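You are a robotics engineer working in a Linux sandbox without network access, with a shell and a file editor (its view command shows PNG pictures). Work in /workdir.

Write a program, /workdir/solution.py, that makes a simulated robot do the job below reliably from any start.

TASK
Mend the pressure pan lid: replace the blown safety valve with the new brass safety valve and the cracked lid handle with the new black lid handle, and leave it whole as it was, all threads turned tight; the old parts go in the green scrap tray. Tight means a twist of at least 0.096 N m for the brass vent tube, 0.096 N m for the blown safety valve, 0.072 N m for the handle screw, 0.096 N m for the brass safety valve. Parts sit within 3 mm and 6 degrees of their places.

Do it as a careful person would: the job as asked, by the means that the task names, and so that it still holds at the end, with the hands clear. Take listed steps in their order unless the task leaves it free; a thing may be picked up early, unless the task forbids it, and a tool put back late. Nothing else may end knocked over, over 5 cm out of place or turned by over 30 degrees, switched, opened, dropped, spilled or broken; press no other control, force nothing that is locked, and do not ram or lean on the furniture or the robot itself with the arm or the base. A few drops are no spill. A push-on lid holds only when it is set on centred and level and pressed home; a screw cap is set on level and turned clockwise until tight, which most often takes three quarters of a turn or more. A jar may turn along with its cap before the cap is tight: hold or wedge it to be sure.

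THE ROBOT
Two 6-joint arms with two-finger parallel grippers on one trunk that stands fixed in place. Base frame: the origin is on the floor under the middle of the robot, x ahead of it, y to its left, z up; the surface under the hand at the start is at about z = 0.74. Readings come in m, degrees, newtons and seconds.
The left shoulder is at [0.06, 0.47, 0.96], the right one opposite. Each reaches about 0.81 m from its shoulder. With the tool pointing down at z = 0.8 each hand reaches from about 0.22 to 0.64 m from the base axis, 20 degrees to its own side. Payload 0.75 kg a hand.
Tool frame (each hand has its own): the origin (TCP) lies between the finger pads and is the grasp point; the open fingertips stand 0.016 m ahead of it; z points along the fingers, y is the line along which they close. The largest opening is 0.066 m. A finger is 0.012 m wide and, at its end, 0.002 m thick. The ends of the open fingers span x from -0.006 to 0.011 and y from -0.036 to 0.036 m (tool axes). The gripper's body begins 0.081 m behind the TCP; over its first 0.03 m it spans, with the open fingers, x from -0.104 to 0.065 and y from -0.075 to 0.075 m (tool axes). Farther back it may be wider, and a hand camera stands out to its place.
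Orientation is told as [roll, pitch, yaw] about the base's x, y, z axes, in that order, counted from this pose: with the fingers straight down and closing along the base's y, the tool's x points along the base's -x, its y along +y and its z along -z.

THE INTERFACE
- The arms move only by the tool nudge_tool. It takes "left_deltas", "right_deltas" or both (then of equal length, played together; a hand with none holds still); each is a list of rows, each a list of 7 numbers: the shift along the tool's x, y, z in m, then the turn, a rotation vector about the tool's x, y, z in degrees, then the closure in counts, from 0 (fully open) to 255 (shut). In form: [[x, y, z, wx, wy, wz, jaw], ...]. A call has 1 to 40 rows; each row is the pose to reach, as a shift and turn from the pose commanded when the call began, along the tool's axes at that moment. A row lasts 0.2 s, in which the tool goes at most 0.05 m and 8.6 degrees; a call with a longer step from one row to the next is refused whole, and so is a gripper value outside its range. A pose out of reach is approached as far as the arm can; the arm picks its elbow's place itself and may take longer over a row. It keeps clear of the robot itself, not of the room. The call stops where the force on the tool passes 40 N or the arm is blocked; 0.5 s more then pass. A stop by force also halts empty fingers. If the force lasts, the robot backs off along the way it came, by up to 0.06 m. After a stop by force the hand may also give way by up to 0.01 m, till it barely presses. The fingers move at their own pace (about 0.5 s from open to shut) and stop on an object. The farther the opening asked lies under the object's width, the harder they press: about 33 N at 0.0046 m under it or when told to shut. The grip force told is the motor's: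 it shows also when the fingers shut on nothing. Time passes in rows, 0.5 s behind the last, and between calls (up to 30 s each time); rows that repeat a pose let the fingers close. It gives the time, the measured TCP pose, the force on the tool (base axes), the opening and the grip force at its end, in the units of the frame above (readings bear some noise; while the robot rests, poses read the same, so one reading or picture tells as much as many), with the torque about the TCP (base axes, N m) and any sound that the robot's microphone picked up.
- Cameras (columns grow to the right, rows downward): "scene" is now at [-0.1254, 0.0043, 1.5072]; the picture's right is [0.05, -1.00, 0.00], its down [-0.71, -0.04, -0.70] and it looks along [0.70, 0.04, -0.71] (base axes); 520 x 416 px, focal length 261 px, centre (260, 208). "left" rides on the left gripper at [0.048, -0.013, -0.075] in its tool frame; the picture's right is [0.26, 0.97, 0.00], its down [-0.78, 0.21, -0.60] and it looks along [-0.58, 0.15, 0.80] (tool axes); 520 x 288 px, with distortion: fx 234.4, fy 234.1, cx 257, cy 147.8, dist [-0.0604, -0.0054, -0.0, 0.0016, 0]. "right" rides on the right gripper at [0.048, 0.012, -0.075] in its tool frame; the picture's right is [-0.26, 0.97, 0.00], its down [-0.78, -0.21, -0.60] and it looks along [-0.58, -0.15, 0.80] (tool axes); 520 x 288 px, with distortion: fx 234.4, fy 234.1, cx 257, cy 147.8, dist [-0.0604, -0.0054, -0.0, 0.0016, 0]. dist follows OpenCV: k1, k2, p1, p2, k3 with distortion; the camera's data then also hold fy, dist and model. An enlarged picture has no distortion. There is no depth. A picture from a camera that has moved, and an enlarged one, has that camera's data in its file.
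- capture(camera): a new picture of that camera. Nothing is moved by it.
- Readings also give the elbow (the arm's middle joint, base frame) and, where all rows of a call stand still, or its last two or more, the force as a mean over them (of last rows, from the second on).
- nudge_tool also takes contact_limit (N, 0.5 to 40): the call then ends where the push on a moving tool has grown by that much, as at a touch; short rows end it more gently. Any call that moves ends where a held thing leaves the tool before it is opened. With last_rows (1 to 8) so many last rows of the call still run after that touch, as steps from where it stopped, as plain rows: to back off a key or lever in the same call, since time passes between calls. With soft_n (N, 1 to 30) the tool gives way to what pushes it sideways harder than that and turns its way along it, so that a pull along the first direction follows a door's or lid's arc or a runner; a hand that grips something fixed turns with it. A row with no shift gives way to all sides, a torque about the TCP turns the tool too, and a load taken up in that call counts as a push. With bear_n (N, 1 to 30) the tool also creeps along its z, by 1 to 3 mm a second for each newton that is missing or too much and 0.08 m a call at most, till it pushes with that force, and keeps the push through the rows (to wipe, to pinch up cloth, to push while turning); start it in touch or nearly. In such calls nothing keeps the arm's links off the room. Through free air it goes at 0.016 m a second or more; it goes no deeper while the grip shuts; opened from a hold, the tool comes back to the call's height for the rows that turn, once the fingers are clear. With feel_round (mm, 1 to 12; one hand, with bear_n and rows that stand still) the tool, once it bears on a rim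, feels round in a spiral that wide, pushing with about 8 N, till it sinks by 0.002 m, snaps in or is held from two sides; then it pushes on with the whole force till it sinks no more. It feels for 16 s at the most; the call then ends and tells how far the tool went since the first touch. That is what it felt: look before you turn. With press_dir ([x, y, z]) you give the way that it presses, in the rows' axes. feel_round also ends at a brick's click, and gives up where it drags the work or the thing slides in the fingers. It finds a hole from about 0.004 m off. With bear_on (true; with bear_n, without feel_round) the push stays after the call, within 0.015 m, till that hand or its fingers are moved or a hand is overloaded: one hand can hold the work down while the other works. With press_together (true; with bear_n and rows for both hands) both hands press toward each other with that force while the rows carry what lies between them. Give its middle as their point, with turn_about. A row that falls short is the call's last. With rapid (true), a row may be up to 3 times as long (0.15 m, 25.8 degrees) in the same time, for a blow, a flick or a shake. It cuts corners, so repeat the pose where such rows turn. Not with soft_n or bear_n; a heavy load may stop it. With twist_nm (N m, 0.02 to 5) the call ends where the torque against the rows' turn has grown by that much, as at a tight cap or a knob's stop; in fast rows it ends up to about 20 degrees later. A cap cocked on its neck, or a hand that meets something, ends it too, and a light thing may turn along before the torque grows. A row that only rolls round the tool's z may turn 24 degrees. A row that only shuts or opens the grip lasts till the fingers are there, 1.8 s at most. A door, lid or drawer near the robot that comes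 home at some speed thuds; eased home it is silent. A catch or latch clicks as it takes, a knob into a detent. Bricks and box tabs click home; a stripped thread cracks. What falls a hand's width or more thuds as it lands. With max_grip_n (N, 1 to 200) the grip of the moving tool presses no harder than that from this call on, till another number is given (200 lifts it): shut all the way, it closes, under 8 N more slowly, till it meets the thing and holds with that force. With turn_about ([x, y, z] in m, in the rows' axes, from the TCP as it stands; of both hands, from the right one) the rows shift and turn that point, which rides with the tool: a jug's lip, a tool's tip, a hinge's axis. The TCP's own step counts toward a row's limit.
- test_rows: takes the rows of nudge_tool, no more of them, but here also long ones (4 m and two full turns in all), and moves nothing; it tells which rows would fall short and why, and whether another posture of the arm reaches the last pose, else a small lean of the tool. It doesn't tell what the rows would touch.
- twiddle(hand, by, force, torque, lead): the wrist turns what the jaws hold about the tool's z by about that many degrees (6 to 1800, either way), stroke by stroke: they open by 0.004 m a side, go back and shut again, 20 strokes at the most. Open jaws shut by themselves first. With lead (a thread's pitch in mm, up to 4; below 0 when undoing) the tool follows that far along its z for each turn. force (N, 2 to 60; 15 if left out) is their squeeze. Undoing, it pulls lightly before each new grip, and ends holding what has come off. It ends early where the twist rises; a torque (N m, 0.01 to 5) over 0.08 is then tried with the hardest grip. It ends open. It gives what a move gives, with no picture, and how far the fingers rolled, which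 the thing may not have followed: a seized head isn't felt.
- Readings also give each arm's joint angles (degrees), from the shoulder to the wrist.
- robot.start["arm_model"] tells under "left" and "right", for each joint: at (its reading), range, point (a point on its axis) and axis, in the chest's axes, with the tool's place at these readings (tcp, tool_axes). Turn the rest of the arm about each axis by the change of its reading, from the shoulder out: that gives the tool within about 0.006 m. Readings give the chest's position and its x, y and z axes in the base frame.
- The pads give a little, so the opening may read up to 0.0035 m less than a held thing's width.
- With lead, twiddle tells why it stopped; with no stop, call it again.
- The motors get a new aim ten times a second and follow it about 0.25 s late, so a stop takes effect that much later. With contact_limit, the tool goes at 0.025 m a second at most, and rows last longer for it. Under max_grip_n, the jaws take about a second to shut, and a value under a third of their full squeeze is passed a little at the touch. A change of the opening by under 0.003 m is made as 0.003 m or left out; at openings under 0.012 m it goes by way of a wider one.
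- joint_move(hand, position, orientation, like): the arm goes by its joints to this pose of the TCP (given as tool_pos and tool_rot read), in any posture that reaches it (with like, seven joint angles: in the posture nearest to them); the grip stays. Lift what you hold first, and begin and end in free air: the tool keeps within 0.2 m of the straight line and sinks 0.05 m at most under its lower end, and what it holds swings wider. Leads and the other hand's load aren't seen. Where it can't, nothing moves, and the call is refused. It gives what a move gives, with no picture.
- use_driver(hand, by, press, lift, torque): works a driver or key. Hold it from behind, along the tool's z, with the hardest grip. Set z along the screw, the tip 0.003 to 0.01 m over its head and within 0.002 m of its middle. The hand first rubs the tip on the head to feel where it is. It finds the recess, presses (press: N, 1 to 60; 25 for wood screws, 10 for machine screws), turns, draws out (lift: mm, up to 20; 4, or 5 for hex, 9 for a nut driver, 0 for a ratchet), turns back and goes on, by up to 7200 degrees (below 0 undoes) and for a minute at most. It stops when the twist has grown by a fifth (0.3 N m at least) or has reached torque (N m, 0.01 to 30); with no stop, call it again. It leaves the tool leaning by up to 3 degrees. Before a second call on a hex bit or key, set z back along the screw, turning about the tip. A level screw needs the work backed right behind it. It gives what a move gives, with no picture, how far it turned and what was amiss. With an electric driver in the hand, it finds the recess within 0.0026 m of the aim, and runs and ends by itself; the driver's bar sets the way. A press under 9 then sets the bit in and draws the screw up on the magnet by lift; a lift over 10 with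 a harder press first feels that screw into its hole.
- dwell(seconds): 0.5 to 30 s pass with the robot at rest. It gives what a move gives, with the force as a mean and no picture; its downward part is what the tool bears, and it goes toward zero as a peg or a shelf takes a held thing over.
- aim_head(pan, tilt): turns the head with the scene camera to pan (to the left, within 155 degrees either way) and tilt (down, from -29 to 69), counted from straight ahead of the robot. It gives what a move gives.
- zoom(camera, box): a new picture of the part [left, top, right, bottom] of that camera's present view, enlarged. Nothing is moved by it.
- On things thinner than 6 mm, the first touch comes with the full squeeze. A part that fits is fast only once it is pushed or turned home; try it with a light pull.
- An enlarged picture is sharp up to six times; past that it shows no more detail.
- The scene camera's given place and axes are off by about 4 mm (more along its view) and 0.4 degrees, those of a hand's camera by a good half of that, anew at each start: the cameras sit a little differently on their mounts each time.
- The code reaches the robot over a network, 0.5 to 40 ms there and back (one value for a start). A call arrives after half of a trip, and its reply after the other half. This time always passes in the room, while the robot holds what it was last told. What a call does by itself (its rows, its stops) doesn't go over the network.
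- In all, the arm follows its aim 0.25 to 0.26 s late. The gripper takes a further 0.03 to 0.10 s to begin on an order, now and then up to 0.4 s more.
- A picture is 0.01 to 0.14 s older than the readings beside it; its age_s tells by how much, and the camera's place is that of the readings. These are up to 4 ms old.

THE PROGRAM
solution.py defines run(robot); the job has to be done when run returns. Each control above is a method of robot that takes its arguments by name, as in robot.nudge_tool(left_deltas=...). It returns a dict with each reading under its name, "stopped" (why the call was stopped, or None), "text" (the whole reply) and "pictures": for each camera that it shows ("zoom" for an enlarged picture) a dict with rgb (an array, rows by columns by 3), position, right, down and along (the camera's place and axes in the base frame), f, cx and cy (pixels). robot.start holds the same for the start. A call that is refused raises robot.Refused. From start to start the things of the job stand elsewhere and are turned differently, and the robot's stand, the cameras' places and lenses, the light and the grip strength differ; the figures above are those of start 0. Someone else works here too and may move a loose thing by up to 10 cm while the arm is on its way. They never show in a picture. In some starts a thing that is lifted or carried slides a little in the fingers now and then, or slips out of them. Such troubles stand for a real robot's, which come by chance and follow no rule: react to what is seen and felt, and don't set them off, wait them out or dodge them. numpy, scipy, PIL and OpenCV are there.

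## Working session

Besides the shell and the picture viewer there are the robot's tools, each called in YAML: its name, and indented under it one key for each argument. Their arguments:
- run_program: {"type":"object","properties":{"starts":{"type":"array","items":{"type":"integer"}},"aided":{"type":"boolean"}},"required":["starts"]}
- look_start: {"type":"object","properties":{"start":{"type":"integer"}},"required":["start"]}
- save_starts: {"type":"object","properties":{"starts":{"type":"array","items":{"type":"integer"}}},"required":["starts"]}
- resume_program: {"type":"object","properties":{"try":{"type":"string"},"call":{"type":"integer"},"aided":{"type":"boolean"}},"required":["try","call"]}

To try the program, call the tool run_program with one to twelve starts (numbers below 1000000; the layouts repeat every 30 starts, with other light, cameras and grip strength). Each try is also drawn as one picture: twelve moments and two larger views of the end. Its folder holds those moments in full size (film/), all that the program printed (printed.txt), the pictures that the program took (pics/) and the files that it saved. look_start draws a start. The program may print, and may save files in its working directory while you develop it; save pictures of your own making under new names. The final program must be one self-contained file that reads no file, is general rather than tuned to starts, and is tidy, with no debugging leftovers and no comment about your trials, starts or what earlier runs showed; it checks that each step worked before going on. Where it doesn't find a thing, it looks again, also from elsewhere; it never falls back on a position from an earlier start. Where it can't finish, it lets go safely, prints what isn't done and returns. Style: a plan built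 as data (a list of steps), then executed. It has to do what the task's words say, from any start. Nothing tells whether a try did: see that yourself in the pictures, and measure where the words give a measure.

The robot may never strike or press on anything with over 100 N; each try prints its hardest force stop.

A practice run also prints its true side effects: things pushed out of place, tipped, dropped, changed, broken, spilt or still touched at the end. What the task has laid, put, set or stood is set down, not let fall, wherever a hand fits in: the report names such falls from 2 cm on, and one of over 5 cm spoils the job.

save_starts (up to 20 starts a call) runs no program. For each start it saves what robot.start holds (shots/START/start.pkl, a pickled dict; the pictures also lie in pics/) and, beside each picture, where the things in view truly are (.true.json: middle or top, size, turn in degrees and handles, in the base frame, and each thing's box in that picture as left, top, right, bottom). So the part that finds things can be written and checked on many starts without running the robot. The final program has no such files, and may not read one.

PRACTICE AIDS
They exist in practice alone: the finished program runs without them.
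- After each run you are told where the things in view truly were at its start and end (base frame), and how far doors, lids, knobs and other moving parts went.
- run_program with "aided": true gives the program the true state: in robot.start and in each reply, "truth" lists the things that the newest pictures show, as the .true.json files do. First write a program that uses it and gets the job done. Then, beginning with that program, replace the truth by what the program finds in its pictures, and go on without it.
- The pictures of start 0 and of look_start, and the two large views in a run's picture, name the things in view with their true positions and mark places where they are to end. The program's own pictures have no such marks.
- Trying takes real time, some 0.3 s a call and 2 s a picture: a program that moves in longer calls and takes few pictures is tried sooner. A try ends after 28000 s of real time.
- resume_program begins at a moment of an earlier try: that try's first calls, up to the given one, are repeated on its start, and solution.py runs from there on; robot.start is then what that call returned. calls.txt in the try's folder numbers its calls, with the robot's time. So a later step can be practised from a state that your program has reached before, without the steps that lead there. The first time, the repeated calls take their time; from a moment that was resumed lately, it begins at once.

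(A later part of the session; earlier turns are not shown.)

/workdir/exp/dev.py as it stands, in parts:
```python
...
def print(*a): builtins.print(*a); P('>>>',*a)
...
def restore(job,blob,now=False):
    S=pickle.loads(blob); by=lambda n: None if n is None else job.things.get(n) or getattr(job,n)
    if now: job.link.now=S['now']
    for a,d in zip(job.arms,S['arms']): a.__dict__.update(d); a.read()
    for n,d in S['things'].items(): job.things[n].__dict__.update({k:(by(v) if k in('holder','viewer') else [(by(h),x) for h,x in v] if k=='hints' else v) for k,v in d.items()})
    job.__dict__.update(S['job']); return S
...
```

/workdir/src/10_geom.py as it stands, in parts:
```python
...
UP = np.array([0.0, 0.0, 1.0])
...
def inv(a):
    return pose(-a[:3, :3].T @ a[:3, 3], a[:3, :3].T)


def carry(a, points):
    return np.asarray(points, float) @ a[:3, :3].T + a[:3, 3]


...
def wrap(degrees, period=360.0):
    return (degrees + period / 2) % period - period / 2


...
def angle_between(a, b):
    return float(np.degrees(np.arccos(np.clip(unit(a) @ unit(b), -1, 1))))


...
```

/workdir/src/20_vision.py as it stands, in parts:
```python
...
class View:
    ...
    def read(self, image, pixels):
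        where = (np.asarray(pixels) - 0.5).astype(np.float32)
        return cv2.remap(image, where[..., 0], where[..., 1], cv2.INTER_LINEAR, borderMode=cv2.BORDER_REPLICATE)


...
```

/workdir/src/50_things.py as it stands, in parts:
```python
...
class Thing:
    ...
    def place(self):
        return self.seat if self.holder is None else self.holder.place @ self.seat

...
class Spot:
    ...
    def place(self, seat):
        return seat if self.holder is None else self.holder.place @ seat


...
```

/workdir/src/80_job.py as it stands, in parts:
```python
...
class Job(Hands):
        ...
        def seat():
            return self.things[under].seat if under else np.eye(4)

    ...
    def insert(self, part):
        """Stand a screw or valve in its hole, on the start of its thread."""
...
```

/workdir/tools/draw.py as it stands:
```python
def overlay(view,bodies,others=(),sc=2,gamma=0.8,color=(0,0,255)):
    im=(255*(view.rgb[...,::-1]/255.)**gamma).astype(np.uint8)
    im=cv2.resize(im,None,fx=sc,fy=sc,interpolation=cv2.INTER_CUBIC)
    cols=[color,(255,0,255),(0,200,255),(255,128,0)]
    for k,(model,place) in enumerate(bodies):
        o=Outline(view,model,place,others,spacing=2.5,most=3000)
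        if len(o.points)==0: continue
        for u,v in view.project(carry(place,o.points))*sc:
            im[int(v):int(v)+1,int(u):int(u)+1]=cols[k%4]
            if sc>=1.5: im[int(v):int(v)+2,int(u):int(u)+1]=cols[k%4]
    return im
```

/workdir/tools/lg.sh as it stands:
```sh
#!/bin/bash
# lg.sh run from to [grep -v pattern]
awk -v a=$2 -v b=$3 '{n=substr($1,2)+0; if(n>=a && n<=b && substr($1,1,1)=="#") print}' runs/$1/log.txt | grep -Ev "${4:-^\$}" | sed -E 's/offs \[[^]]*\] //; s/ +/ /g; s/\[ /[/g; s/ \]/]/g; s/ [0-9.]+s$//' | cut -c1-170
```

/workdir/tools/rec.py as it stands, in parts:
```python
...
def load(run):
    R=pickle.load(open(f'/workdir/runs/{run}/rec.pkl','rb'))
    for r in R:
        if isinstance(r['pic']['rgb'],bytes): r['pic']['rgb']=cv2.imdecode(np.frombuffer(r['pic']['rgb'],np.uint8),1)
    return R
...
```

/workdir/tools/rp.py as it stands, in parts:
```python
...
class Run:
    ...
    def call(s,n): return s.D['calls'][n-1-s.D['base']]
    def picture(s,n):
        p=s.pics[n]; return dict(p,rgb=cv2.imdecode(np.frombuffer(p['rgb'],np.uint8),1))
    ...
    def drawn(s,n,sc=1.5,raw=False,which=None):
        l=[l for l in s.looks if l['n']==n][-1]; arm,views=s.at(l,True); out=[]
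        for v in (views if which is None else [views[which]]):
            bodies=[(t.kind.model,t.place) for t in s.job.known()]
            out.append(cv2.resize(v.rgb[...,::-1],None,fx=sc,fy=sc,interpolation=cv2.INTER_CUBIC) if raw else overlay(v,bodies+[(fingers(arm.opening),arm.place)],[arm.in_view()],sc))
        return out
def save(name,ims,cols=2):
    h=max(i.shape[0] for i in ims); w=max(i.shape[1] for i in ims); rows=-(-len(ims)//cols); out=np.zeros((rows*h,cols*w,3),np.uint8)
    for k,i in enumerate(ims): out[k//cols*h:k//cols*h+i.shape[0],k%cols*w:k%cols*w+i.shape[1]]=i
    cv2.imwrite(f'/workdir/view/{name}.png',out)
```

```bash
cd /workdir && cat > /tmp/b.py <<'E'
import pickle,sys,numpy as np
for s in sys.argv[1:]:
    D=pickle.load(open(f'/workdir/runs/029_start{s}/calls.pkl','rb'))
    C=D['calls']
    def tr(i):
        for j in range(i,min(i+12,len(C))):
            t=C[j]['reply'].get('truth')
            if t:
                lid=[x for x in t if x['name']=='pressure pan lid' and 'centre' in x and x['centre'][2]<0.84]
                if not lid: continue
                sc=[x for x in t if x['name'] in('handle screw',) and 'centre' in x]
                return lid[0]['yaw'],[(round(np.linalg.norm(np.array(x['centre'][:2])-lid[0]['centre'][:2])*1e3),round(x['centre'][2]*1e3),round(x['yaw']-lid[0]['yaw'])) for x in sc]
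    print('==',s)
    for i,c in enumerate(C[:470]):
        rows=c['args'].get('left_deltas')
        if rows and len(rows) in (9,10) and all(r[6]==255 for r in rows) and abs(rows[-1][5])>30:
            r=c['reply']
            print(i+1,'T',r['left_torque'][2],'pre',C[i-1]['reply']['left_torque'][2],'F',r['left_grip_force'],'op',r['left_opening'],'dq %.1f'%(r['left_joint angles'][6]-C[i-1]['reply']['left_joint angles'][6]),tr(i+1))
E
python3 /tmp/b.py 10 5 7 9 0 2
```

```text
== 10
106 T -0.02 pre 0.0 F 33.0 op 0.0073 dq 42.0 (-108.0, [(75, 785, 0), (99, 785, 7)])
128 T -0.04 pre 0.09 F 32.7 op 0.0073 dq 41.6 (-109.0, [(74, 785, 0), (98, 785, 47)])
205 T 0.0 pre 0.02 F 32.8 op 0.0078 dq 38.0 (-107.0, [(75, 785, 38), (99, 790, 279)])
217 T 0.0 pre 0.01 F 33.5 op 0.0075 dq 37.8 (-107.0, [(75, 785, 77), (99, 790, 282)])
== 5
111 T 0.01 pre 0.01 F 32.6 op 0.0073 dq 42.0 (-88.0, [(74, 785, 0), (98, 785, 1)])
141 T -0.11 pre -0.04 F 33.2 op 0.0075 dq 41.4 (-88.0, [(74, 785, 0), (98, 785, 16)])
254 T -0.01 pre 0.05 F 33.1 op 0.0077 dq 37.5 (-87.0, [(74, 785, 37), (98, 790, 229)])
276 T -0.01 pre 0.02 F 32.4 op 0.0077 dq 37.5 (-87.0, [(75, 785, 75), (99, 790, 229)])
== 7
106 T -0.02 pre -0.06 F 33.0 op 0.0074 dq 42.0 (-136.0, [(75, 785, 0), (99, 785, 19)])
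120 T -0.03 pre 0.02 F 32.5 op 0.0074 dq 41.5 (-137.0, [(75, 785, 0), (98, 785, 52)])
249 T -0.01 pre 0.05 F 32.7 op 0.0077 dq 37.6 (-135.0, [(75, 785, 36), (99, 790, 288)])
263 T -0.02 pre 0.02 F 32.8 op 0.0074 dq 37.8 (-134.0, [(75, 785, 74), (99, 790, 288)])
== 9
96 T 0.0 pre -0.02 F 32.9 op 0.0073 dq 42.4 (-95.0, [(75, 785, 1), (98, 785, 33)])
110 T -0.01 pre -0.11 F 32.8 op 0.0075 dq 41.6 (-95.0, [(74, 785, 0), (98, 785, 77)])
264 T -0.06 pre 0.06 F 32.9 op 0.0078 dq 38.0 (-93.0, [(74, 785, 35), (98, 790, 126)])
284 T -0.03 pre -0.03 F 33.1 op 0.0077 dq 37.6 (-93.0, [(74, 785, 73), (98, 790, 127)])
== 0
98 T 0.08 pre -0.05 F 33.5 op 0.0073 dq 42.1 (-96.0, [(74, 785, 0), (99, 785, 7)])
118 T 0.0 pre 0.03 F 33.2 op 0.0073 dq 41.5 (-97.0, [(75, 785, 0), (98, 785, 47)])
261 T -0.02 pre 0.09 F 32.5 op 0.0078 dq 37.1 (-97.0, [(74, 785, 34), (99, 790, 208)])
281 T -0.04 pre -0.06 F 32.9 op 0.0076 dq 37.6 (-96.0, [(74, 786, 71), (99, 790, 208)])
== 2
105 T 0.0 pre -0.03 F 33.5 op 0.0072 dq 41.4 (-127.0, [(75, 785, 1), (99, 785, 10)])
136 T -0.1 pre 0.04 F 33.5 op 0.0075 dq 41.3 (-126.0, [(74, 785, 0), (98, 785, 46)])
211 T -0.06 pre 0.01 F 32.7 op 0.0078 dq 37.7 (-125.0, [(75, 785, 36), (98, 790, 265)])
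251 T -0.02 pre -0.03 F 33.1 op 0.0078 dq 37.6 (-125.0, [(74, 785, 75), (98, 790, 268)])
```

```bash
cd /workdir && cat > /tmp/b.py <<'E'
import sys; sys.path.insert(0,'/workdir/tools')
from rp import *
for s in sys.argv[1:]:
    R=Run(f'029_start{s}'); C=R.D['calls']; job=R.job; arm=job.left
    def tr(i,r0):
        for j in range(i,min(i+12,len(C))):
            t=C[j]['reply'].get('truth')
            if t:
                lid=[x for x in t if x['name']=='pressure pan lid' and 'centre' in x and x['centre'][2]<0.84]
                if not lid: continue
                sc=[x for x in t if x['name'] in('handle screw',) and 'centre' in x and abs(np.linalg.norm(np.array(x['centre'][:2])-lid[0]['centre'][:2])*1e3-r0)<9]
                if sc: return lid[0]['yaw'],sc[0]['yaw']-lid[0]['yaw']
        return 0,0
    print('==',s); prev=None; k=0
    for i,c in enumerate(C):
        if c['args'].get('twist_nm')==0.13:
            l=[l for l in R.looks if l['n']<=i and 'screw' in l['thing']][-1]; restore(job,l['after'],True); part=job.things[l['thing']]
            out=[]
            for j in (i-3,i-2,i-1,i):
                job.link.now=C[j]['reply']; arm.read(); out.append(carry(inv(arm.place),carry(job.lid.place,np.r_[part.post.seat[:2,3],0.052]))*1e3-[0,0,16])
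            ly,y=tr(i+1,74 if 'inner' in part.name else 98); k+=1
            r=c['reply']
            if k<40 or r['stopped']: print(i+1,part.name[0],'d %3d'%(wrap(prev-y) if prev is not None else 0),'T %.2f'%r['left_torque'][2],'S' if r['stopped'] else '-','op %.1f %.1f'%(C[i-1]['reply']['left_opening']*1e3,r['left_opening']*1e3),out[0],out[2],out[3],'lean %.1f'%angle_between(arm.place[:3,2],-UP))
            prev=y
E
python3 /tmp/b.py 5 | sed -E 's/ +/ /g'
```

```text
== 5
1405 i d 0 T 0.03 - op 7.7 7.7 [ 0.9 -0.4 0.9] [ 1. -0.4 0.7] [0.7 0.2 0.6] lean 1.0
1419 i d 20 T 0.04 - op 7.7 7.7 [0.1 1.6 0.6] [-0. 1.6 0.6] [0.6 2.2 0.3] lean 0.8
1446 i d 0 T 0.06 - op 7.7 7.5 [-1.7 2.3 0.9] [-2. 2.3 1.4] [-1. 3.5 1.4] lean 0.3
1471 i d 4 T 0.05 - op 7.7 7.7 [-0.6 1.5 0.6] [-1.4 2.2 0.5] [-0.1 2.9 0.4] lean 0.7
1485 i d 3 T 0.17 - op 7.7 7.7 [-0.4 0.3 0.5] [-1. 1.2 0.6] [-0.6 1.9 0.4] lean 0.5
1516 i d 1 T 0.07 - op 7.7 7.7 [0.8 0.4 0.7] [0.9 0.6 0.6] [2.2 0.9 0.3] lean 0.9
1536 i d 2 T 0.13 - op 7.7 7.7 [0.9 2.3 0.5] [1. 2.1 0.5] [4.2 2.1 0.4] lean 1.4
1585 i d 1 T 0.02 - op 7.5 7.3 [-0.2 0.9 1.1] [-0.1 0.9 1.2] [1.4 1.5 1.6] lean 0.7
1599 i d 2 T 0.09 - op 7.7 7.7 [0.3 1.1 0.7] [-0.8 2.1 0.4] [1.6 2.9 0.6] lean 0.6
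1613 i d 0 T 0.06 - op 7.3 7.5 [1. 1.6 0.8] [0.3 2.2 0.9] [2.6 3. 1.2] lean 0.6
1639 i d 3 T 0.10 - op 7.7 7.7 [1. 0.5 0.6] [1.1 0.6 0.6] [3.1 0.6 0.5] lean 0.2
1661 i d 4 T 0.09 - op 7.7 7.9 [0.8 2. 0.3] [0.8 2. 0.4] [3.9 2.3 0.5] lean 0.4
1683 i d 1 T 0.09 - op 7.5 7.5 [ 0.6 -0.1 0.7] [0.8 0. 1. ] [2.2 0.4 1.2] lean 0.9
1704 i d 0 T 0.05 - op 7.5 7.5 [-1.1 0.5 0.6] [-1.1 0.9 1.2] [-0.3 2.1 1.4] lean 1.8
1746 i d 1 T 0.03 - op 7.5 7.5 [-0.5 1.3 0.7] [-0.8 0.9 1.1] [0.7 1.6 1.4] lean 1.3
1760 i d 1 T 0.05 - op 7.7 7.7 [-1.6 1.2 0.6] [-1.4 1.1 0.7] [0.2 1.8 0.6] lean 1.4
1774 i d 0 T 0.16 - op 7.7 7.7 [0. 0.4 0.6] [0.1 0.7 0.7] [0.4 2.5 0.5] lean 1.5
1788 i d 1 T 0.10 - op 7.7 7.7 [-0.2 1.1 0.6] [0.1 0.9 0.7] [1.1 1.6 0.6] lean 1.3
1808 i d 3 T 0.09 - op 7.7 7.9 [0.6 0.6 0.8] [0.7 0.6 0.5] [2. 1.4 0.4] lean 1.5
1830 i d 0 T 0.11 - op 7.5 7.7 [-0.3 0.1 0.8] [-0.4 0.8 1.1] [0.7 2. 1.4] lean 2.1
1850 i d 1 T 0.07 - op 7.5 7.7 [1.1 0.2 0.6] [1.3 0.3 0.8] [3.7 0.7 0.9] lean 2.1
1879 i d 2 T 0.15 - op 7.7 7.9 [1.7 2.1 0.3] [1.4 1.8 0.3] [3.3 2. 0.6] lean 0.4
1910 i d 5 T 0.11 - op 7.7 7.9 [0.4 2.4 0.6] [0.2 2.1 0.6] [1.6 3.2 0.1] lean 0.9
1936 i d 3 T 0.04 - op 7.9 7.7 [0.7 1.3 0.2] [0.5 1.1 0.2] [2. 2.1 0.1] lean 0.6
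1950 i d 2 T 0.17 - op 7.9 7.7 [0.2 2.7 0.3] [-0. 2.4 0.4] [2. 2.8 0.2] lean 0.7
1972 i d 3 T 0.12 - op 7.9 7.7 [-0.2 0.1 0.6] [-0.2 0.2 0.6] [-0.3 2.1 0.3] lean 0.9
2011 i d 13 T 0.08 - op 7.9 7.7 [-0.1 1. 0.4] [-0.1 0.9 0.5] [-0.2 1.9 0.6] lean 0.7
2025 i d 0 T -0.16 S op 7.5 7.3 [0.8 1.4 0.9] [0.6 1.4 1.1] [1.1 1.8 1.3] lean 0.4
2039 i d -1 T -0.10 S op 7.5 7.5 [1.7 0.5 0.6] [1.7 0.5 0.9] [2.2 0.7 1. ] lean 0.7
2168 o d -138 T -0.03 - op 7.3 7.5 [ 0.6 -0.2 3. ] [ 0.6 -0.4 3.1] [0.4 0. 2.7] lean 12.1
2191 o d 51 T 0.08 - op 7.3 7.3 [1.3 0.4 3.1] [1.3 0.2 3.3] [ 0.8 -0.2 2.9] lean 12.4
2212 o d 17 T 0.10 - op 7.5 7.3 [1. 0.7 3.2] [0.7 0.7 3.2] [1.5 0.8 3. ] lean 13.8
2234 o d 14 T 0.09 - op 7.5 7.7 [1.6 0.2 3.4] [ 0.5 -0. 3.1] [0.1 0.4 3.2] lean 13.5
2257 o d 0 T 0.07 - op 7.5 7.5 [0.7 1.8 3.4] [0.4 1.4 3.4] [-0.2 1.3 3.5] lean 13.3
2285 o d 0 T 0.12 - op 7.0 7.3 [1.3 1. 3.7] [1.4 0.8 3.7] [-0.8 -0. 3.3] lean 14.8
2307 o d 0 T 0.00 S op 7.0 0.0 [2.8 0.4 3.9] [2.9 0.3 4.4] [ 1.8 -2.4 5.7] lean 17.0
2361 o d 7 T 0.02 - op 7.5 7.5 [0.5 0.9 3.2] [0.5 0.4 3.3] [0.4 0.8 3.2] lean 12.7
2385 o d 2 T 0.16 - op 7.3 7.3 [1.5 0.3 3.2] [ 1.6 -0.1 3.5] [2.1 0.1 2.7] lean 14.0
2399 o d 1 T 0.04 - op 7.3 7.3 [1.8 0.1 3.1] [1.9 0. 3.4] [ 2.5 -0.1 2.9] lean 15.3
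2447 o d 0 T 0.00 S op 6.4 0.0 [ 2. -0.1 3.8] [ 1.2 -0.1 4.5] [ 2.3 -0.5 5.9] lean 16.5
2471 o d 1 T 0.01 S op 4.0 0.0 [1.9 0.1 4.1] [ 1.4 -0.4 5.9] [ 1.3 -1.2 6.8] lean 17.2
```

```bash
cd /workdir && grep -h SOUND runs/029_*/log.txt | cut -d' ' -f2- | sort | uniq -c | head; cat > /tmp/a.py <<'E'
import sys; sys.path.insert(0,'/workdir/tools')
from rp import *
ims=[]
for s,ns in (('10',(1167,1186)),('5',(1400,2165,2300)),('9',(1540,)),('7',(1760,)),('1',(97,))):
    R=Run('029_start'+s)
    for n in ns:
        l=[l for l in R.looks if l['n']>=n and 'screw' in l['thing']][0]
        ims+=R.drawn(l['n'],1,raw=True,which=0)
save('a',ims,3)
E
python3 /tmp/a.py
```

```text
      1 SOUND ['heard: thud']
```

View /workdir/view/a.png

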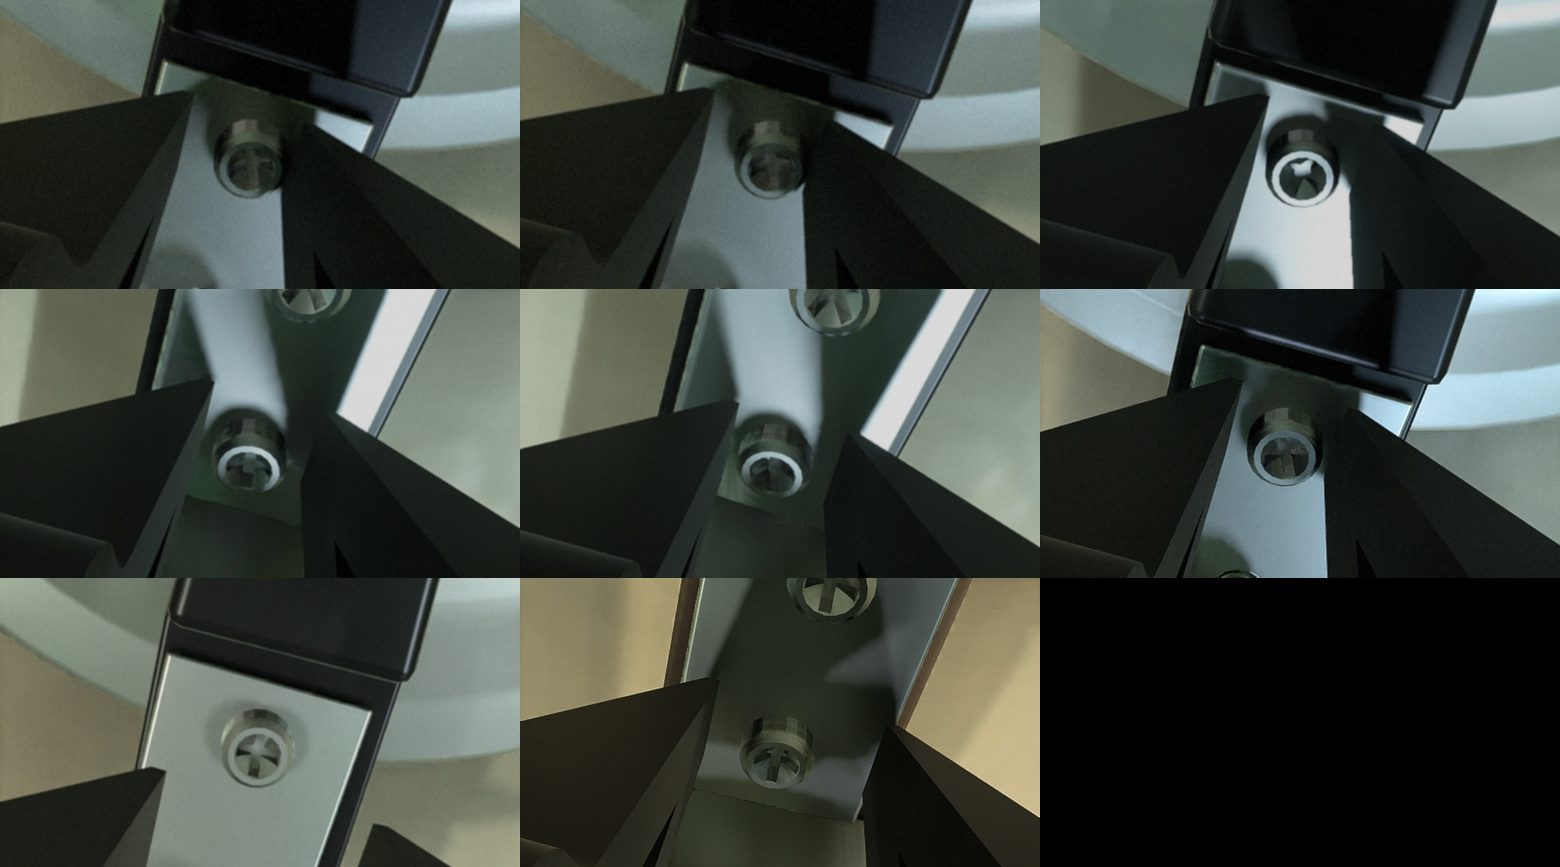

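```bash
cd /workdir && echo "== 2"; tools/lg.sh 029_start2 855 900 'line_up|settle' | cut -c1-150; echo "== 16"; tools/lg.sh 029_start16 856 895 'line_up|settle' | cut -c1-150; tools/lg.sh 029_start16 0 860 | grep -E "PUT|TAKE"
```

```text
== 2
#855 grip l 0.045200000000000004 45.6 0.0
#856 plumb off -2.3 F [5.9 -8.3 -3.8]
#858 sight l lid 0.99 n215 w0 [0.5 -0. -0.5 -0. 0. -0.2] at 429 138 y-124.9 TRUE 422 127 760 y-125 t0
#858 refit l new handle 0.87 n517 w0 moved [0.2 0.5 -0.6 0.4 -0.2 0.] on lid [0.3 0.6 -0.9] y0 t0 TRUE 346 18 769 y-125 t0
#860 sight l lid 0.90 n701 w0 [0.2 0.5 -0.7 0.1 0. 0.3] at 429 138 y-124.7 TRUE 422 127 760 y-125 t0
#862 sight l lid 0.99 n215 w0 [0. -0. -0.1 -0. 0. -0.] at 429 138 y-124.7 TRUE 422 127 760 y-125 t0
#862 refit l new handle 0.87 n517 w0 moved [-0. 0. -0. 0. -0. 0.] on lid [-0. 0. -0.] y0 t0 TRUE 346 18 769 y-125 t0
#862 STEP 14 put the guard on t 1320.8 real 2028
#865 travel l 3 to [455.6 468. 836.9] miss [1.7 0.2 0.5 0.1 -0.1 -0.4]
#867 sight l repair tray 0.93 n292 w0 [-1. 1. -0.4 0. 0. 0.4] at 452 412 y-2.4 TRUE 451 408 760 y-93 t0
#867 refit l guard 0.06 n478 w1 moved [0. -0. -0. -0. 0. -0.] on repair tray [108. 7.6 37.] y-177 t90 TRUE 495 390 755 y-123 t0
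#867 >>> Setback in 'put the guard on': the guard is not where it was
#868 bear 0 xyz [454. 467.2 836.3] F [-0.4 -0.1 -0.7]
#869 grip l None 59.7 0.0
#870 plumb off 1.0 F [7.1 0.3 -2.4]
#870 SEARCH guard [([495.0, 390.0, 755.0], 0)]
#871 travel l 1 to [455.1 468.4 836.8] miss [0.4 -0.1 -1.6 -0. -0. 0.]
#873 sight l repair tray 0.95 n285 w0 [0.1 -0.1 -0.1 -0. -0. 0.1] at 452 412 y-2.4 TRUE 451 408 760 y-93 t0
#873 refit l guard 0.08 n491 w1 moved [0. -0. -0. -0. 0. -0.] on repair tray [108. 7.6 37.] y-177 t90 TRUE 495 390 755 y-123 t0
#875 travel l 1 to [280.1 550. 1064.] miss [0.2 -0.7 -1.9 -0.1 0.8 -0.1]
#886 guesses 878 [455.1 468.4] 1.11@490,381 0.76@389,459 0.74@415,399
#886 guesses 879 [455.1 691.4] 1.03@493,770 1.00@458,796 0.99@467,770
#886 guesses 880 [678.1 468.4] 0.52@748,578 0.52@788,578 0.52@564,578
#886 guesses 881 [232.1 468.4] 0.83@226,564 0.77@138,490 0.65@148,438
#886 guesses 882 [455.1 245.4] 0.91@557,293 0.76@381,341 0.75@460,341
#886 guesses 883 [232.1 245.4] 0.87@336,302 0.61@311,273 0.56@340,271
#886 guesses 884 [232.1 691.4] 0.68@124,780 0.65@135,676 0.64@192,596
#886 guesses 885 [678.1 245.4] 0.82@713,310 0.75@739,315 0.64@558,297
#886 guesses 886 [678.1 691.4] 0.55@648,619 0.51@674,617 0.49@773,790
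#887 travel l 1 to [490.8 381.3 830.3] miss [3.6 -0.7 1. -0.2 -0.5 0.]
#888 sight l repair tray 1.00 n141 w0 [-0.5 -1. -0.1 -0. 0.1 0.1] at 452 412 y-2.3 TRUE 451 408 760 y-93 t0
#890 travel l 1 to [489.1 356.2 828.1] miss [-1.3 0.5 1. 0.1 0.1 0.2]
#891 sight l repair tray 0.91 n366 w0 [0.3 0.6 -0.1 -0.1 -0.1 -0.1] at 452 412 y-2.4 TRUE 451 408 760 y-93 t0
#892 identify guard [490.8 381.3 755.] True [44. 90. 90. 91. 50. 88. 87. 41. 60. 58. 44. 59. 58. 10. 34. 34. 38. 61. 58. 31. 34. 30.] [474. 356.2 738.
#892 FOUND guard repair tray
#892 STEP 14 put the guard on t 1353.8 real 2062
#893 travel l 1 to [473.5 349.2 793.1] miss [0.1 0.3 -0. -0.2 -0.1 -0.2]
#895 sight l repair tray 0.90 n198 w0 [-0.2 -0.7 0.4 -0. -0. 0.1] at 452 412 y-2.3 TRUE 451 408 760 y-93 t0
#895 refit l guard 0.50 n122 w0 moved [-0. 1.2 -0. -0.9 -0. 0.4] on repair tray [22.7 -113.7 99.4] y-92 t90 TRUE 495 390 755 y-123 t0
#895 >>> Setback in 'put the guard on': no hand finds a way to take the guard there
#896 bear 0 xyz [472.9 348.3 791.8] F [1.4 -0.3 -0.9]
#897 grip l None 59.7 0.0
#898 plumb off -3.2 F [1. 0.3 -5.9]
#898 STEP 14 put the guard on t 1368.2 real 2080
#899 travel l 1 to [473.4 350. 793.3] miss [1.4 0.3 2.1 -0.1 0. 0.6]
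== 16
#856 sight l lid 0.75 n1003 w0 [0.2 0.2 0. 0. -0. -1.1] at 447 177 y-116.3 TRUE 442 168 760 y-116 t0
#856 wrench True along 1.1 wound 1091
#857 grip l 0.028 27.8 0.1
#858 plumb off 1.9 F [7.2 -6.2 -2.]
#858 STEP 13 put the new handle on t 1301.6 real 2034
#861 travel l 3 to [401.8 526.4 851.8] miss [0.5 1.3 -2.3 0.6 0.5 -0.4]
#863 sight l repair tray 0.89 n535 w0 [-0.6 -1.9 0.6 -0. 0.1 -0.6] at 432 459 y-2.0 TRUE 430 460 760 y-92 t0
#863 refit l new handle 0.84 n457 w0 moved [0.6 -0.8 -0.6 -0.3 -0.1 -0.1] on repair tray [-143.7 65.2 3.2] y0 t0 TRUE 433 525 773 y-2 t0
#863 TAKE left new handle cost 0.1 lean 0 open 44 tip [115. 0. 38.5] q [-9. 19. 120. -1. 41. -11.]
#864 travel l 1 to [405.4 525.3 824.5] miss [0.9 -2.2 -1.7 -0. 0.4 -0.4]
#866 sight l repair tray 0.57 n606 w0 [0.3 0.3 0.1 0. -0. -0.1] at 432 459 y-2.0 TRUE 430 460 760 y-92 t0
#866 refit l new handle 0.30 n445 w1 moved [-0. -0. 0. 0. -0. 0.] on repair tray [-143.7 65.2 3.2] y0 t0 TRUE 409 458 780 y-23 t103
#866 >>> Setback in 'put the new handle on': the new handle is not where it was
#867 SOUND ['heard: thud']
#867 bear 0 xyz [404.5 527.4 825.6] F [2.7 0.3 -1.3]
#868 grip l None 43.7 0.1
#869 plumb off 1.7 F [2.2 0.8 -4.7]
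#869 SEARCH new handle [([422.0, 441.0, 772.0], 90)]
#870 travel l 1 to [402.6 525.6 851.4] miss [0.6 -0.1 0.9 -0.2 0.2 0.]
#872 sight l repair tray 0.72 n582 w0 [-0.6 -0.4 0.3 -0. 0. 0.1] at 432 459 y-1.9 TRUE 430 460 760 y-92 t0
#872 refit l new handle 0.32 n463 w1 moved [0. 0. 0. 0. -0. 0.] on repair tray [-143.7 65.2 3.2] y0 t0 TRUE 422 441 772 y-23 t90
#874 travel l 1 to [280.1 549.9 1064.] miss [1.5 1.3 -1.1 -0.1 0.6 -0.3]
#880 guesses 877 [402.6 525.6] 0.99@419,445 0.77@369,663 0.67@247,438
#880 guesses 878 [402.6 214.7] 0.86@427,349 0.73@247,360 0.56@252,238
#880 guesses 879 [713.5 525.6] 0.72@810,379 0.64@780,663 0.64@632,663
#880 guesses 880 [713.5 214.7] 0.79@868,345 0.65@757,316 0.56@669,190
#881 travel l 1 to [419. 445.6 895.1] miss [3.4 0.3 1.1 -0.1 -0.7 0.3]
#882 sight l repair tray 0.69 n398 w0 [-0.2 -0.2 -0.6 -0. 0.1 -0.2] at 432 459 y-2.0 TRUE 430 460 760 y-92 t0
#884 travel l 1 to [421.3 442.2 894.3] miss [0.2 0.5 2.3 -0.1 -0.3 0.2]
#885 sight l repair tray 0.63 n482 w0 [-0.4 -0.2 0.3 -0. 0. 0.1] at 432 459 y-2.0 TRUE 430 460 760 y-92 t0
#886 identify new handle [419. 445.6 761.2] True [66. 63. 63. 63. 56. 53. 53. 55. 56. 58. 82. 85. 85. 54. 54. 55. 62. 66. 62. 85. 85. 89.] [422. 442.2
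#886 FOUND new handle repair tray
#886 STEP 13 put the new handle on t 1338.8 real 2076
#887 travel l 1 to [385.1 437.4 823.5] miss [-2.7 0.3 -0.2 0. 0.2 -0.5]
#889 sight l repair tray 0.72 n555 w0 [0.3 0.9 -0.2 -0. 0. -0.1] at 432 459 y-2.1 TRUE 430 460 760 y-92 t0
#889 refit l new handle 0.66 n477 w0 moved [4.3 -1.3 0.3 0.4 1.5 0.2] on repair tray [-128.1 61.2 28.4] y-21 t88 TRUE 422 441 772 y-23 t90
#889 >>> Setback in 'put the new handle on': no hand finds a way to take the new handle there
#890 bear 0 xyz [385.1 436.1 822.] F [-1.2 -0.2 -2.2]
#891 grip l None 59.7 0.1
#892 plumb off 0.2 F [3.9 0.3 -5.]
#892 STEP 13 put the new handle on t 1366.3 real 2116
#893 travel l 1 to [389.5 436.5 823.6] miss [3.9 0.4 1.2 -0.1 -0.4 0.]
#895 sight l repair tray 0.68 n554 w0 [0.2 0.1 -1.1 -0. 0.1 0.1] at 432 460 y-2.0 TRUE 430 460 760 y-92 t0
#895 refit l new handle 0.70 n482 w0 moved [0.2 0.2 0.2 -1.3 0.4 -0.1] on repair tray [-127.8 61.5 27.3] y-21 t87 TRUE 422 441 772 y-23 t90
#895 >>> Setback in 'put the new handle on': no hand finds a way to take the new handle there
#47 TAKE left lid cost 1.5 lean 15 open 44 tip [100.5 0. 31.1] q [41. 50. 64. 14. 59. -67.]
#385 TAKE left inner screw cost 0.3 lean 0 open 23 tip [0. -2. -2.] q [46. 42. 74. -1. 65. -57.]
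#404 PUT left inner screw repair tray [-70.4 0. 22.] 0 cost 0.6 lean 2 open 23 q [2. 18. 130. -2. 35. -89.]
#430 TAKE left outer screw cost 1.6 lean 7 open 23 tip [0. 4.7 -1.1] q [45. 43. 73. 7. 63. 105.]
#452 PUT left outer screw repair tray [-30.3 0. 22.] -30 cost 0.2 lean 8 open 23 q [-3. 25. 117. 8. 45. 49.]
#482 TAKE left guard cost 0.3 lean 0 open 48 tip [119.5 0. 57.] q [50. 45. 69. -1. 67. 117.]
#506 PUT left guard repair tray [30. 90. -46.] -90 cost 0.3 lean 1 open 48 q [6. 30. 108. -0. 43. 95.]
#535 TAKE right cracked handle cost 1.1 lean 15 open 44 tip [170.7 0. 36.5] q [58. 49. 66. -3. 50. -8.]
#554 PUT right cracked handle scrap tray [130. 5.8 -47.2] 180 cost 0.4 lean 2 open 45 q [38. 38. 89. -6. 52. 38.]
#645 TAKE left blown valve cost 0.2 lean 0 open 32 tip [-1. 1.7 -0.5] q [42. 41. 80. -1. 60. 79.]
#667 PUT left blown valve None [290. 0. 747.] -90 cost 0.2 lean 1 open 32 q [64. 49. 72. -0. 60. 94.]
#694 TAKE right blown valve cost 0.1 lean 1 open 32 tip [-1. -1.7 -0.5] q [66. 50. 71. -5. 60. -84.]
#721 PUT right blown valve scrap tray [-34.3 -39.2 11.] 180 cost 0.5 lean 1 open 32 q [34. 38. 92. -4. 51. -25.]
#748 TAKE left new valve cost 0.1 lean 2 open 32 tip [-1. -1.7 -0.5] q [47. 28. 113. -1. 40. -34.]
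#761 PUT left new valve lid [46. 0. 40.4] 150 cost 0.0 lean 0 open 32 q [43. 41. 79. -1. 60. -40.]
```

```bash
cd /workdir && cat > /tmp/a.py <<'E'
import sys; sys.path.insert(0,'/workdir/tools')
from rp import *
R=Run('029_start16')
ims=R.drawn(863,1.2,which=0)+R.drawn(866,1.2,which=0)
for n in (861,864):
    c=R.call(n); rows=np.array(c['args']['left_deltas']); print(n,len(rows)); print((rows*[1e3,1e3,1e3,1,1,1,1]).round(1)[::max(1,len(rows)//6)], c['reply']['left_opening'])
for n in (860,863,866,867,872):
    for t in R.call(n)['reply'].get('truth') or []:
        if t['name'] in ('black lid handle',): print(n,t['centre'],t['yaw'],t['tilt'])
R=Run('029_start2')
ims+=R.drawn(867,1.2,which=0)
l=[l for l in R.looks if l['thing']=='guard' and l['n']<520][-1]; print(l['n'])
ims+=[cv2.resize(R.picture(n)['rgb'][...,::-1],None,fx=1.2,fy=1.2) for n in (892,)]
save('a',ims,2)
E
python3 /tmp/a.py; tools/lg.sh 029_start2 455 500 'line_up|settle|guesses' | cut -c1-250;  grep -E "identify guard" runs/029_start2/log.txt
```

```text
861 19
[[  9.1   7.2  -0.4  -0.5   0.3  -3.5  23.2]
 [ 35.7  22.1  -0.5  -0.6   0.4 -12.8  23.2]
 [ 62.9  34.6  -0.6  -0.7   0.4 -22.   23.2]
 [ 90.4  44.2  -0.7  -0.7   0.5 -31.3  23.2]
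 [118.1  51.6  -0.9  -0.8   0.6 -40.6  23.2]
 [145.7  56.   -1.9  -0.9   0.7 -49.9  23.2]
 [172.9  58.2  -5.7  -1.    0.8 -59.2  23.2]] 0.0597
864 4
[[ 1.1 -0.8 13.4 -0.1  1.1  3.3 84.2]
 [ 0.2 -1.4 20.7 -0.2  1.2  6.4 84.2]
 [-0.4 -2.1 28.  -0.2  1.3  9.5 84.2]
 [-0.9 -2.7 35.2 -0.3  1.5 12.7 84.2]] 0.0437
860 [0.433, 0.525, 0.773] -2.0 0
863 [0.433, 0.525, 0.773] -2.0 0
866 [0.409, 0.458, 0.78] -23.0 103
867 [0.422, 0.441, 0.772] -23.0 90
872 [0.422, 0.441, 0.772] -23.0 90
492
#455 plumb off -2.1 F [2.9 -3.9 -5.6]
#456 follows False [0.83, 0.48]
#457 plumb off -5.3 F [1. -1.6 -5.5]
#458 refit l guard 0.83 n319 w0 moved [-1.3 -0.5 1.1 1. -0.7 3.1] on left [-121.3 -7.1 72.9] y2 t0 TRUE 370 63 820 y-123 t1
#461 travel l 3 to [482.8 376.9 804.] miss [-0.4 -0.4 0.1 0. -0. 0.1]
#461 DROP TEST guard
#462 grip l 0.053000000000000005 52.8 0.1
#463 grip l 0.0 0.0 26.2
#463 PUT left guard repair tray [160. -10. -46.] 180 cost 0.4 lean 2 open 48 q [10. 35. 98. 0. 47. 11.]
#466 travel l 3 to [513.3 434.6 787.2] miss [1.7 0.2 0.7 0.2 -0. 0.2]
#468 sight l repair tray 1.00 n265 w0 [-2.7 0.1 -1.5 -0.1 0.5 -0.] at 452 412 y-2.7 TRUE 451 408 760 y-93 t0
#468 >>> Setback in 'lay the guard in the repair tray': the guard has slipped out of the fingers
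#469 grip l 0.0 0.0 25.8
#469 SEARCH guard [([495.0, 390.0, 755.0], 0)]
#471 travel l 1 to [280.1 550. 1064.] miss [2.7 -0.5 -2.3 -0.1 0.9 -0.2]
#480 travel l 1 to [469.3 438.4 940.] miss [-0.3 0.3 0.8 0. -0.6 -0.1]
#482 travel l 1 to [464.8 483.2 842.3] miss [-2.1 1.8 -1.1 0.1 0.4 0.1]
#483 sight l repair tray 0.96 n257 w0 [-0.4 -0.3 -0.2 0.1 0.1 -0.1] at 452 412 y-2.7 TRUE 451 408 760 y-93 t0
#484 identify guard [464.8 483.2 767.] False [94. 96. 96. 46. 41. 47. 44. 46. 39. 44. 54. 50. 47. 55. 48. 52. 54.]
#485 travel l 1 to [521.3 502.6 842.3] miss [-1. -0.2 1. 0. 0.1 -0.]
#486 sight l repair tray 0.85 n165 w0 [-0.5 1.1 0.8 0.1 -0. 0.1] at 452 412 y-2.7 TRUE 451 408 760 y-93 t0
#487 identify guard [521.3 502.6 767.] False [85. 85. 85. 42. 42. 41. 44. 40. 0. 24. 43. 46. 41. 43. 43. 0. 57.]
#488 travel l 1 to [489.5 504.3 842.3] miss [-1.9 -0.2 1.2 0. -0. -0.]
#489 sight l repair tray 0.81 n163 w0 [-0.6 -0.2 0.1 0. 0.1 0.1] at 452 412 y-2.6 TRUE 451 408 760 y-93 t0
#490 identify guard [489.5 504.3 767.] False [80. 80. 81. 49. 24. 49. 28. 25. 23. 48. 51. 23. 50. 27. 54. 54. 50.]
#491 travel l 1 to [246.8 442.5 940.] miss [0.4 -1.4 -1.5 -0. 1.5 -0.4]
#493 travel l 1 to [452. 463.8 842.3] miss [3.8 1.1 2. -0.1 -0.6 0.3]
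#494 sight l repair tray 0.78 n359 w0 [1.7 -0.6 -0.3 0. -0. -0.3] at 452 412 y-2.8 TRUE 451 408 760 y-93 t0
#496 travel l 1 to [462.8 476.6 852.2] miss [0.5 1.1 0.6 0. -0.2 0.1]
#497 sight l repair tray 0.80 n408 w0 [-0.4 0.1 0.3 0. -0.1 0.1] at 452 412 y-2.8 TRUE 451 408 760 y-93 t0
#498 identify guard [452. 463.8 767.] True [33. 80. 79. 79. 63. 60. 61. 61. 62. 61. 53. 49. 53. 63. 63. 65. 64. 64. 64. 62. 63. 62.] [460.1 474.9 776.9] t90 repair tray T
#498 FOUND guard repair tray
#498 STEP 6 lay the guard in the repair tray t 801.4 real 1475
#498 STEP 7 lay the cracked handle in the scrap tray t 801.4 real 1475
#500 travel l 1 to [280.1 550. 1064.] miss [1.3 -0.1 -3.3 -0.2 1. -0.2]
#484  identify guard [464.8 483.2 767. ] False [94. 96. 96. 46. 41. 47. 44. 46. 39. 44. 54. 50. 47. 55. 48. 52. 54.]
#487  identify guard [521.3 502.6 767. ] False [85. 85. 85. 42. 42. 41. 44. 40.  0. 24. 43. 46. 41. 43. 43.  0. 57.]
#490  identify guard [489.5 504.3 767. ] False [80. 80. 81. 49. 24. 49. 28. 25. 23. 48. 51. 23. 50. 27. 54. 54. 50.]
#498  identify guard [452.  463.8 767. ] True [33. 80. 79. 79. 63. 60. 61. 61. 62. 61. 53. 49. 53. 63. 63. 65. 64. 64. 64. 62. 63. 62.] [460.1 474.9 776.9] t90 repair tray TRUE 495 390 755 y-123 t0
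#892  identify guard [490.8 381.3 755. ] True [44. 90. 90. 91. 50. 88. 87. 41. 60. 58. 44. 59. 58. 10. 34. 34. 38. 61. 58. 31. 34. 30.] [474.  356.2 738.1] t89 repair tray TRUE 495 390 755 y-123 t0
```

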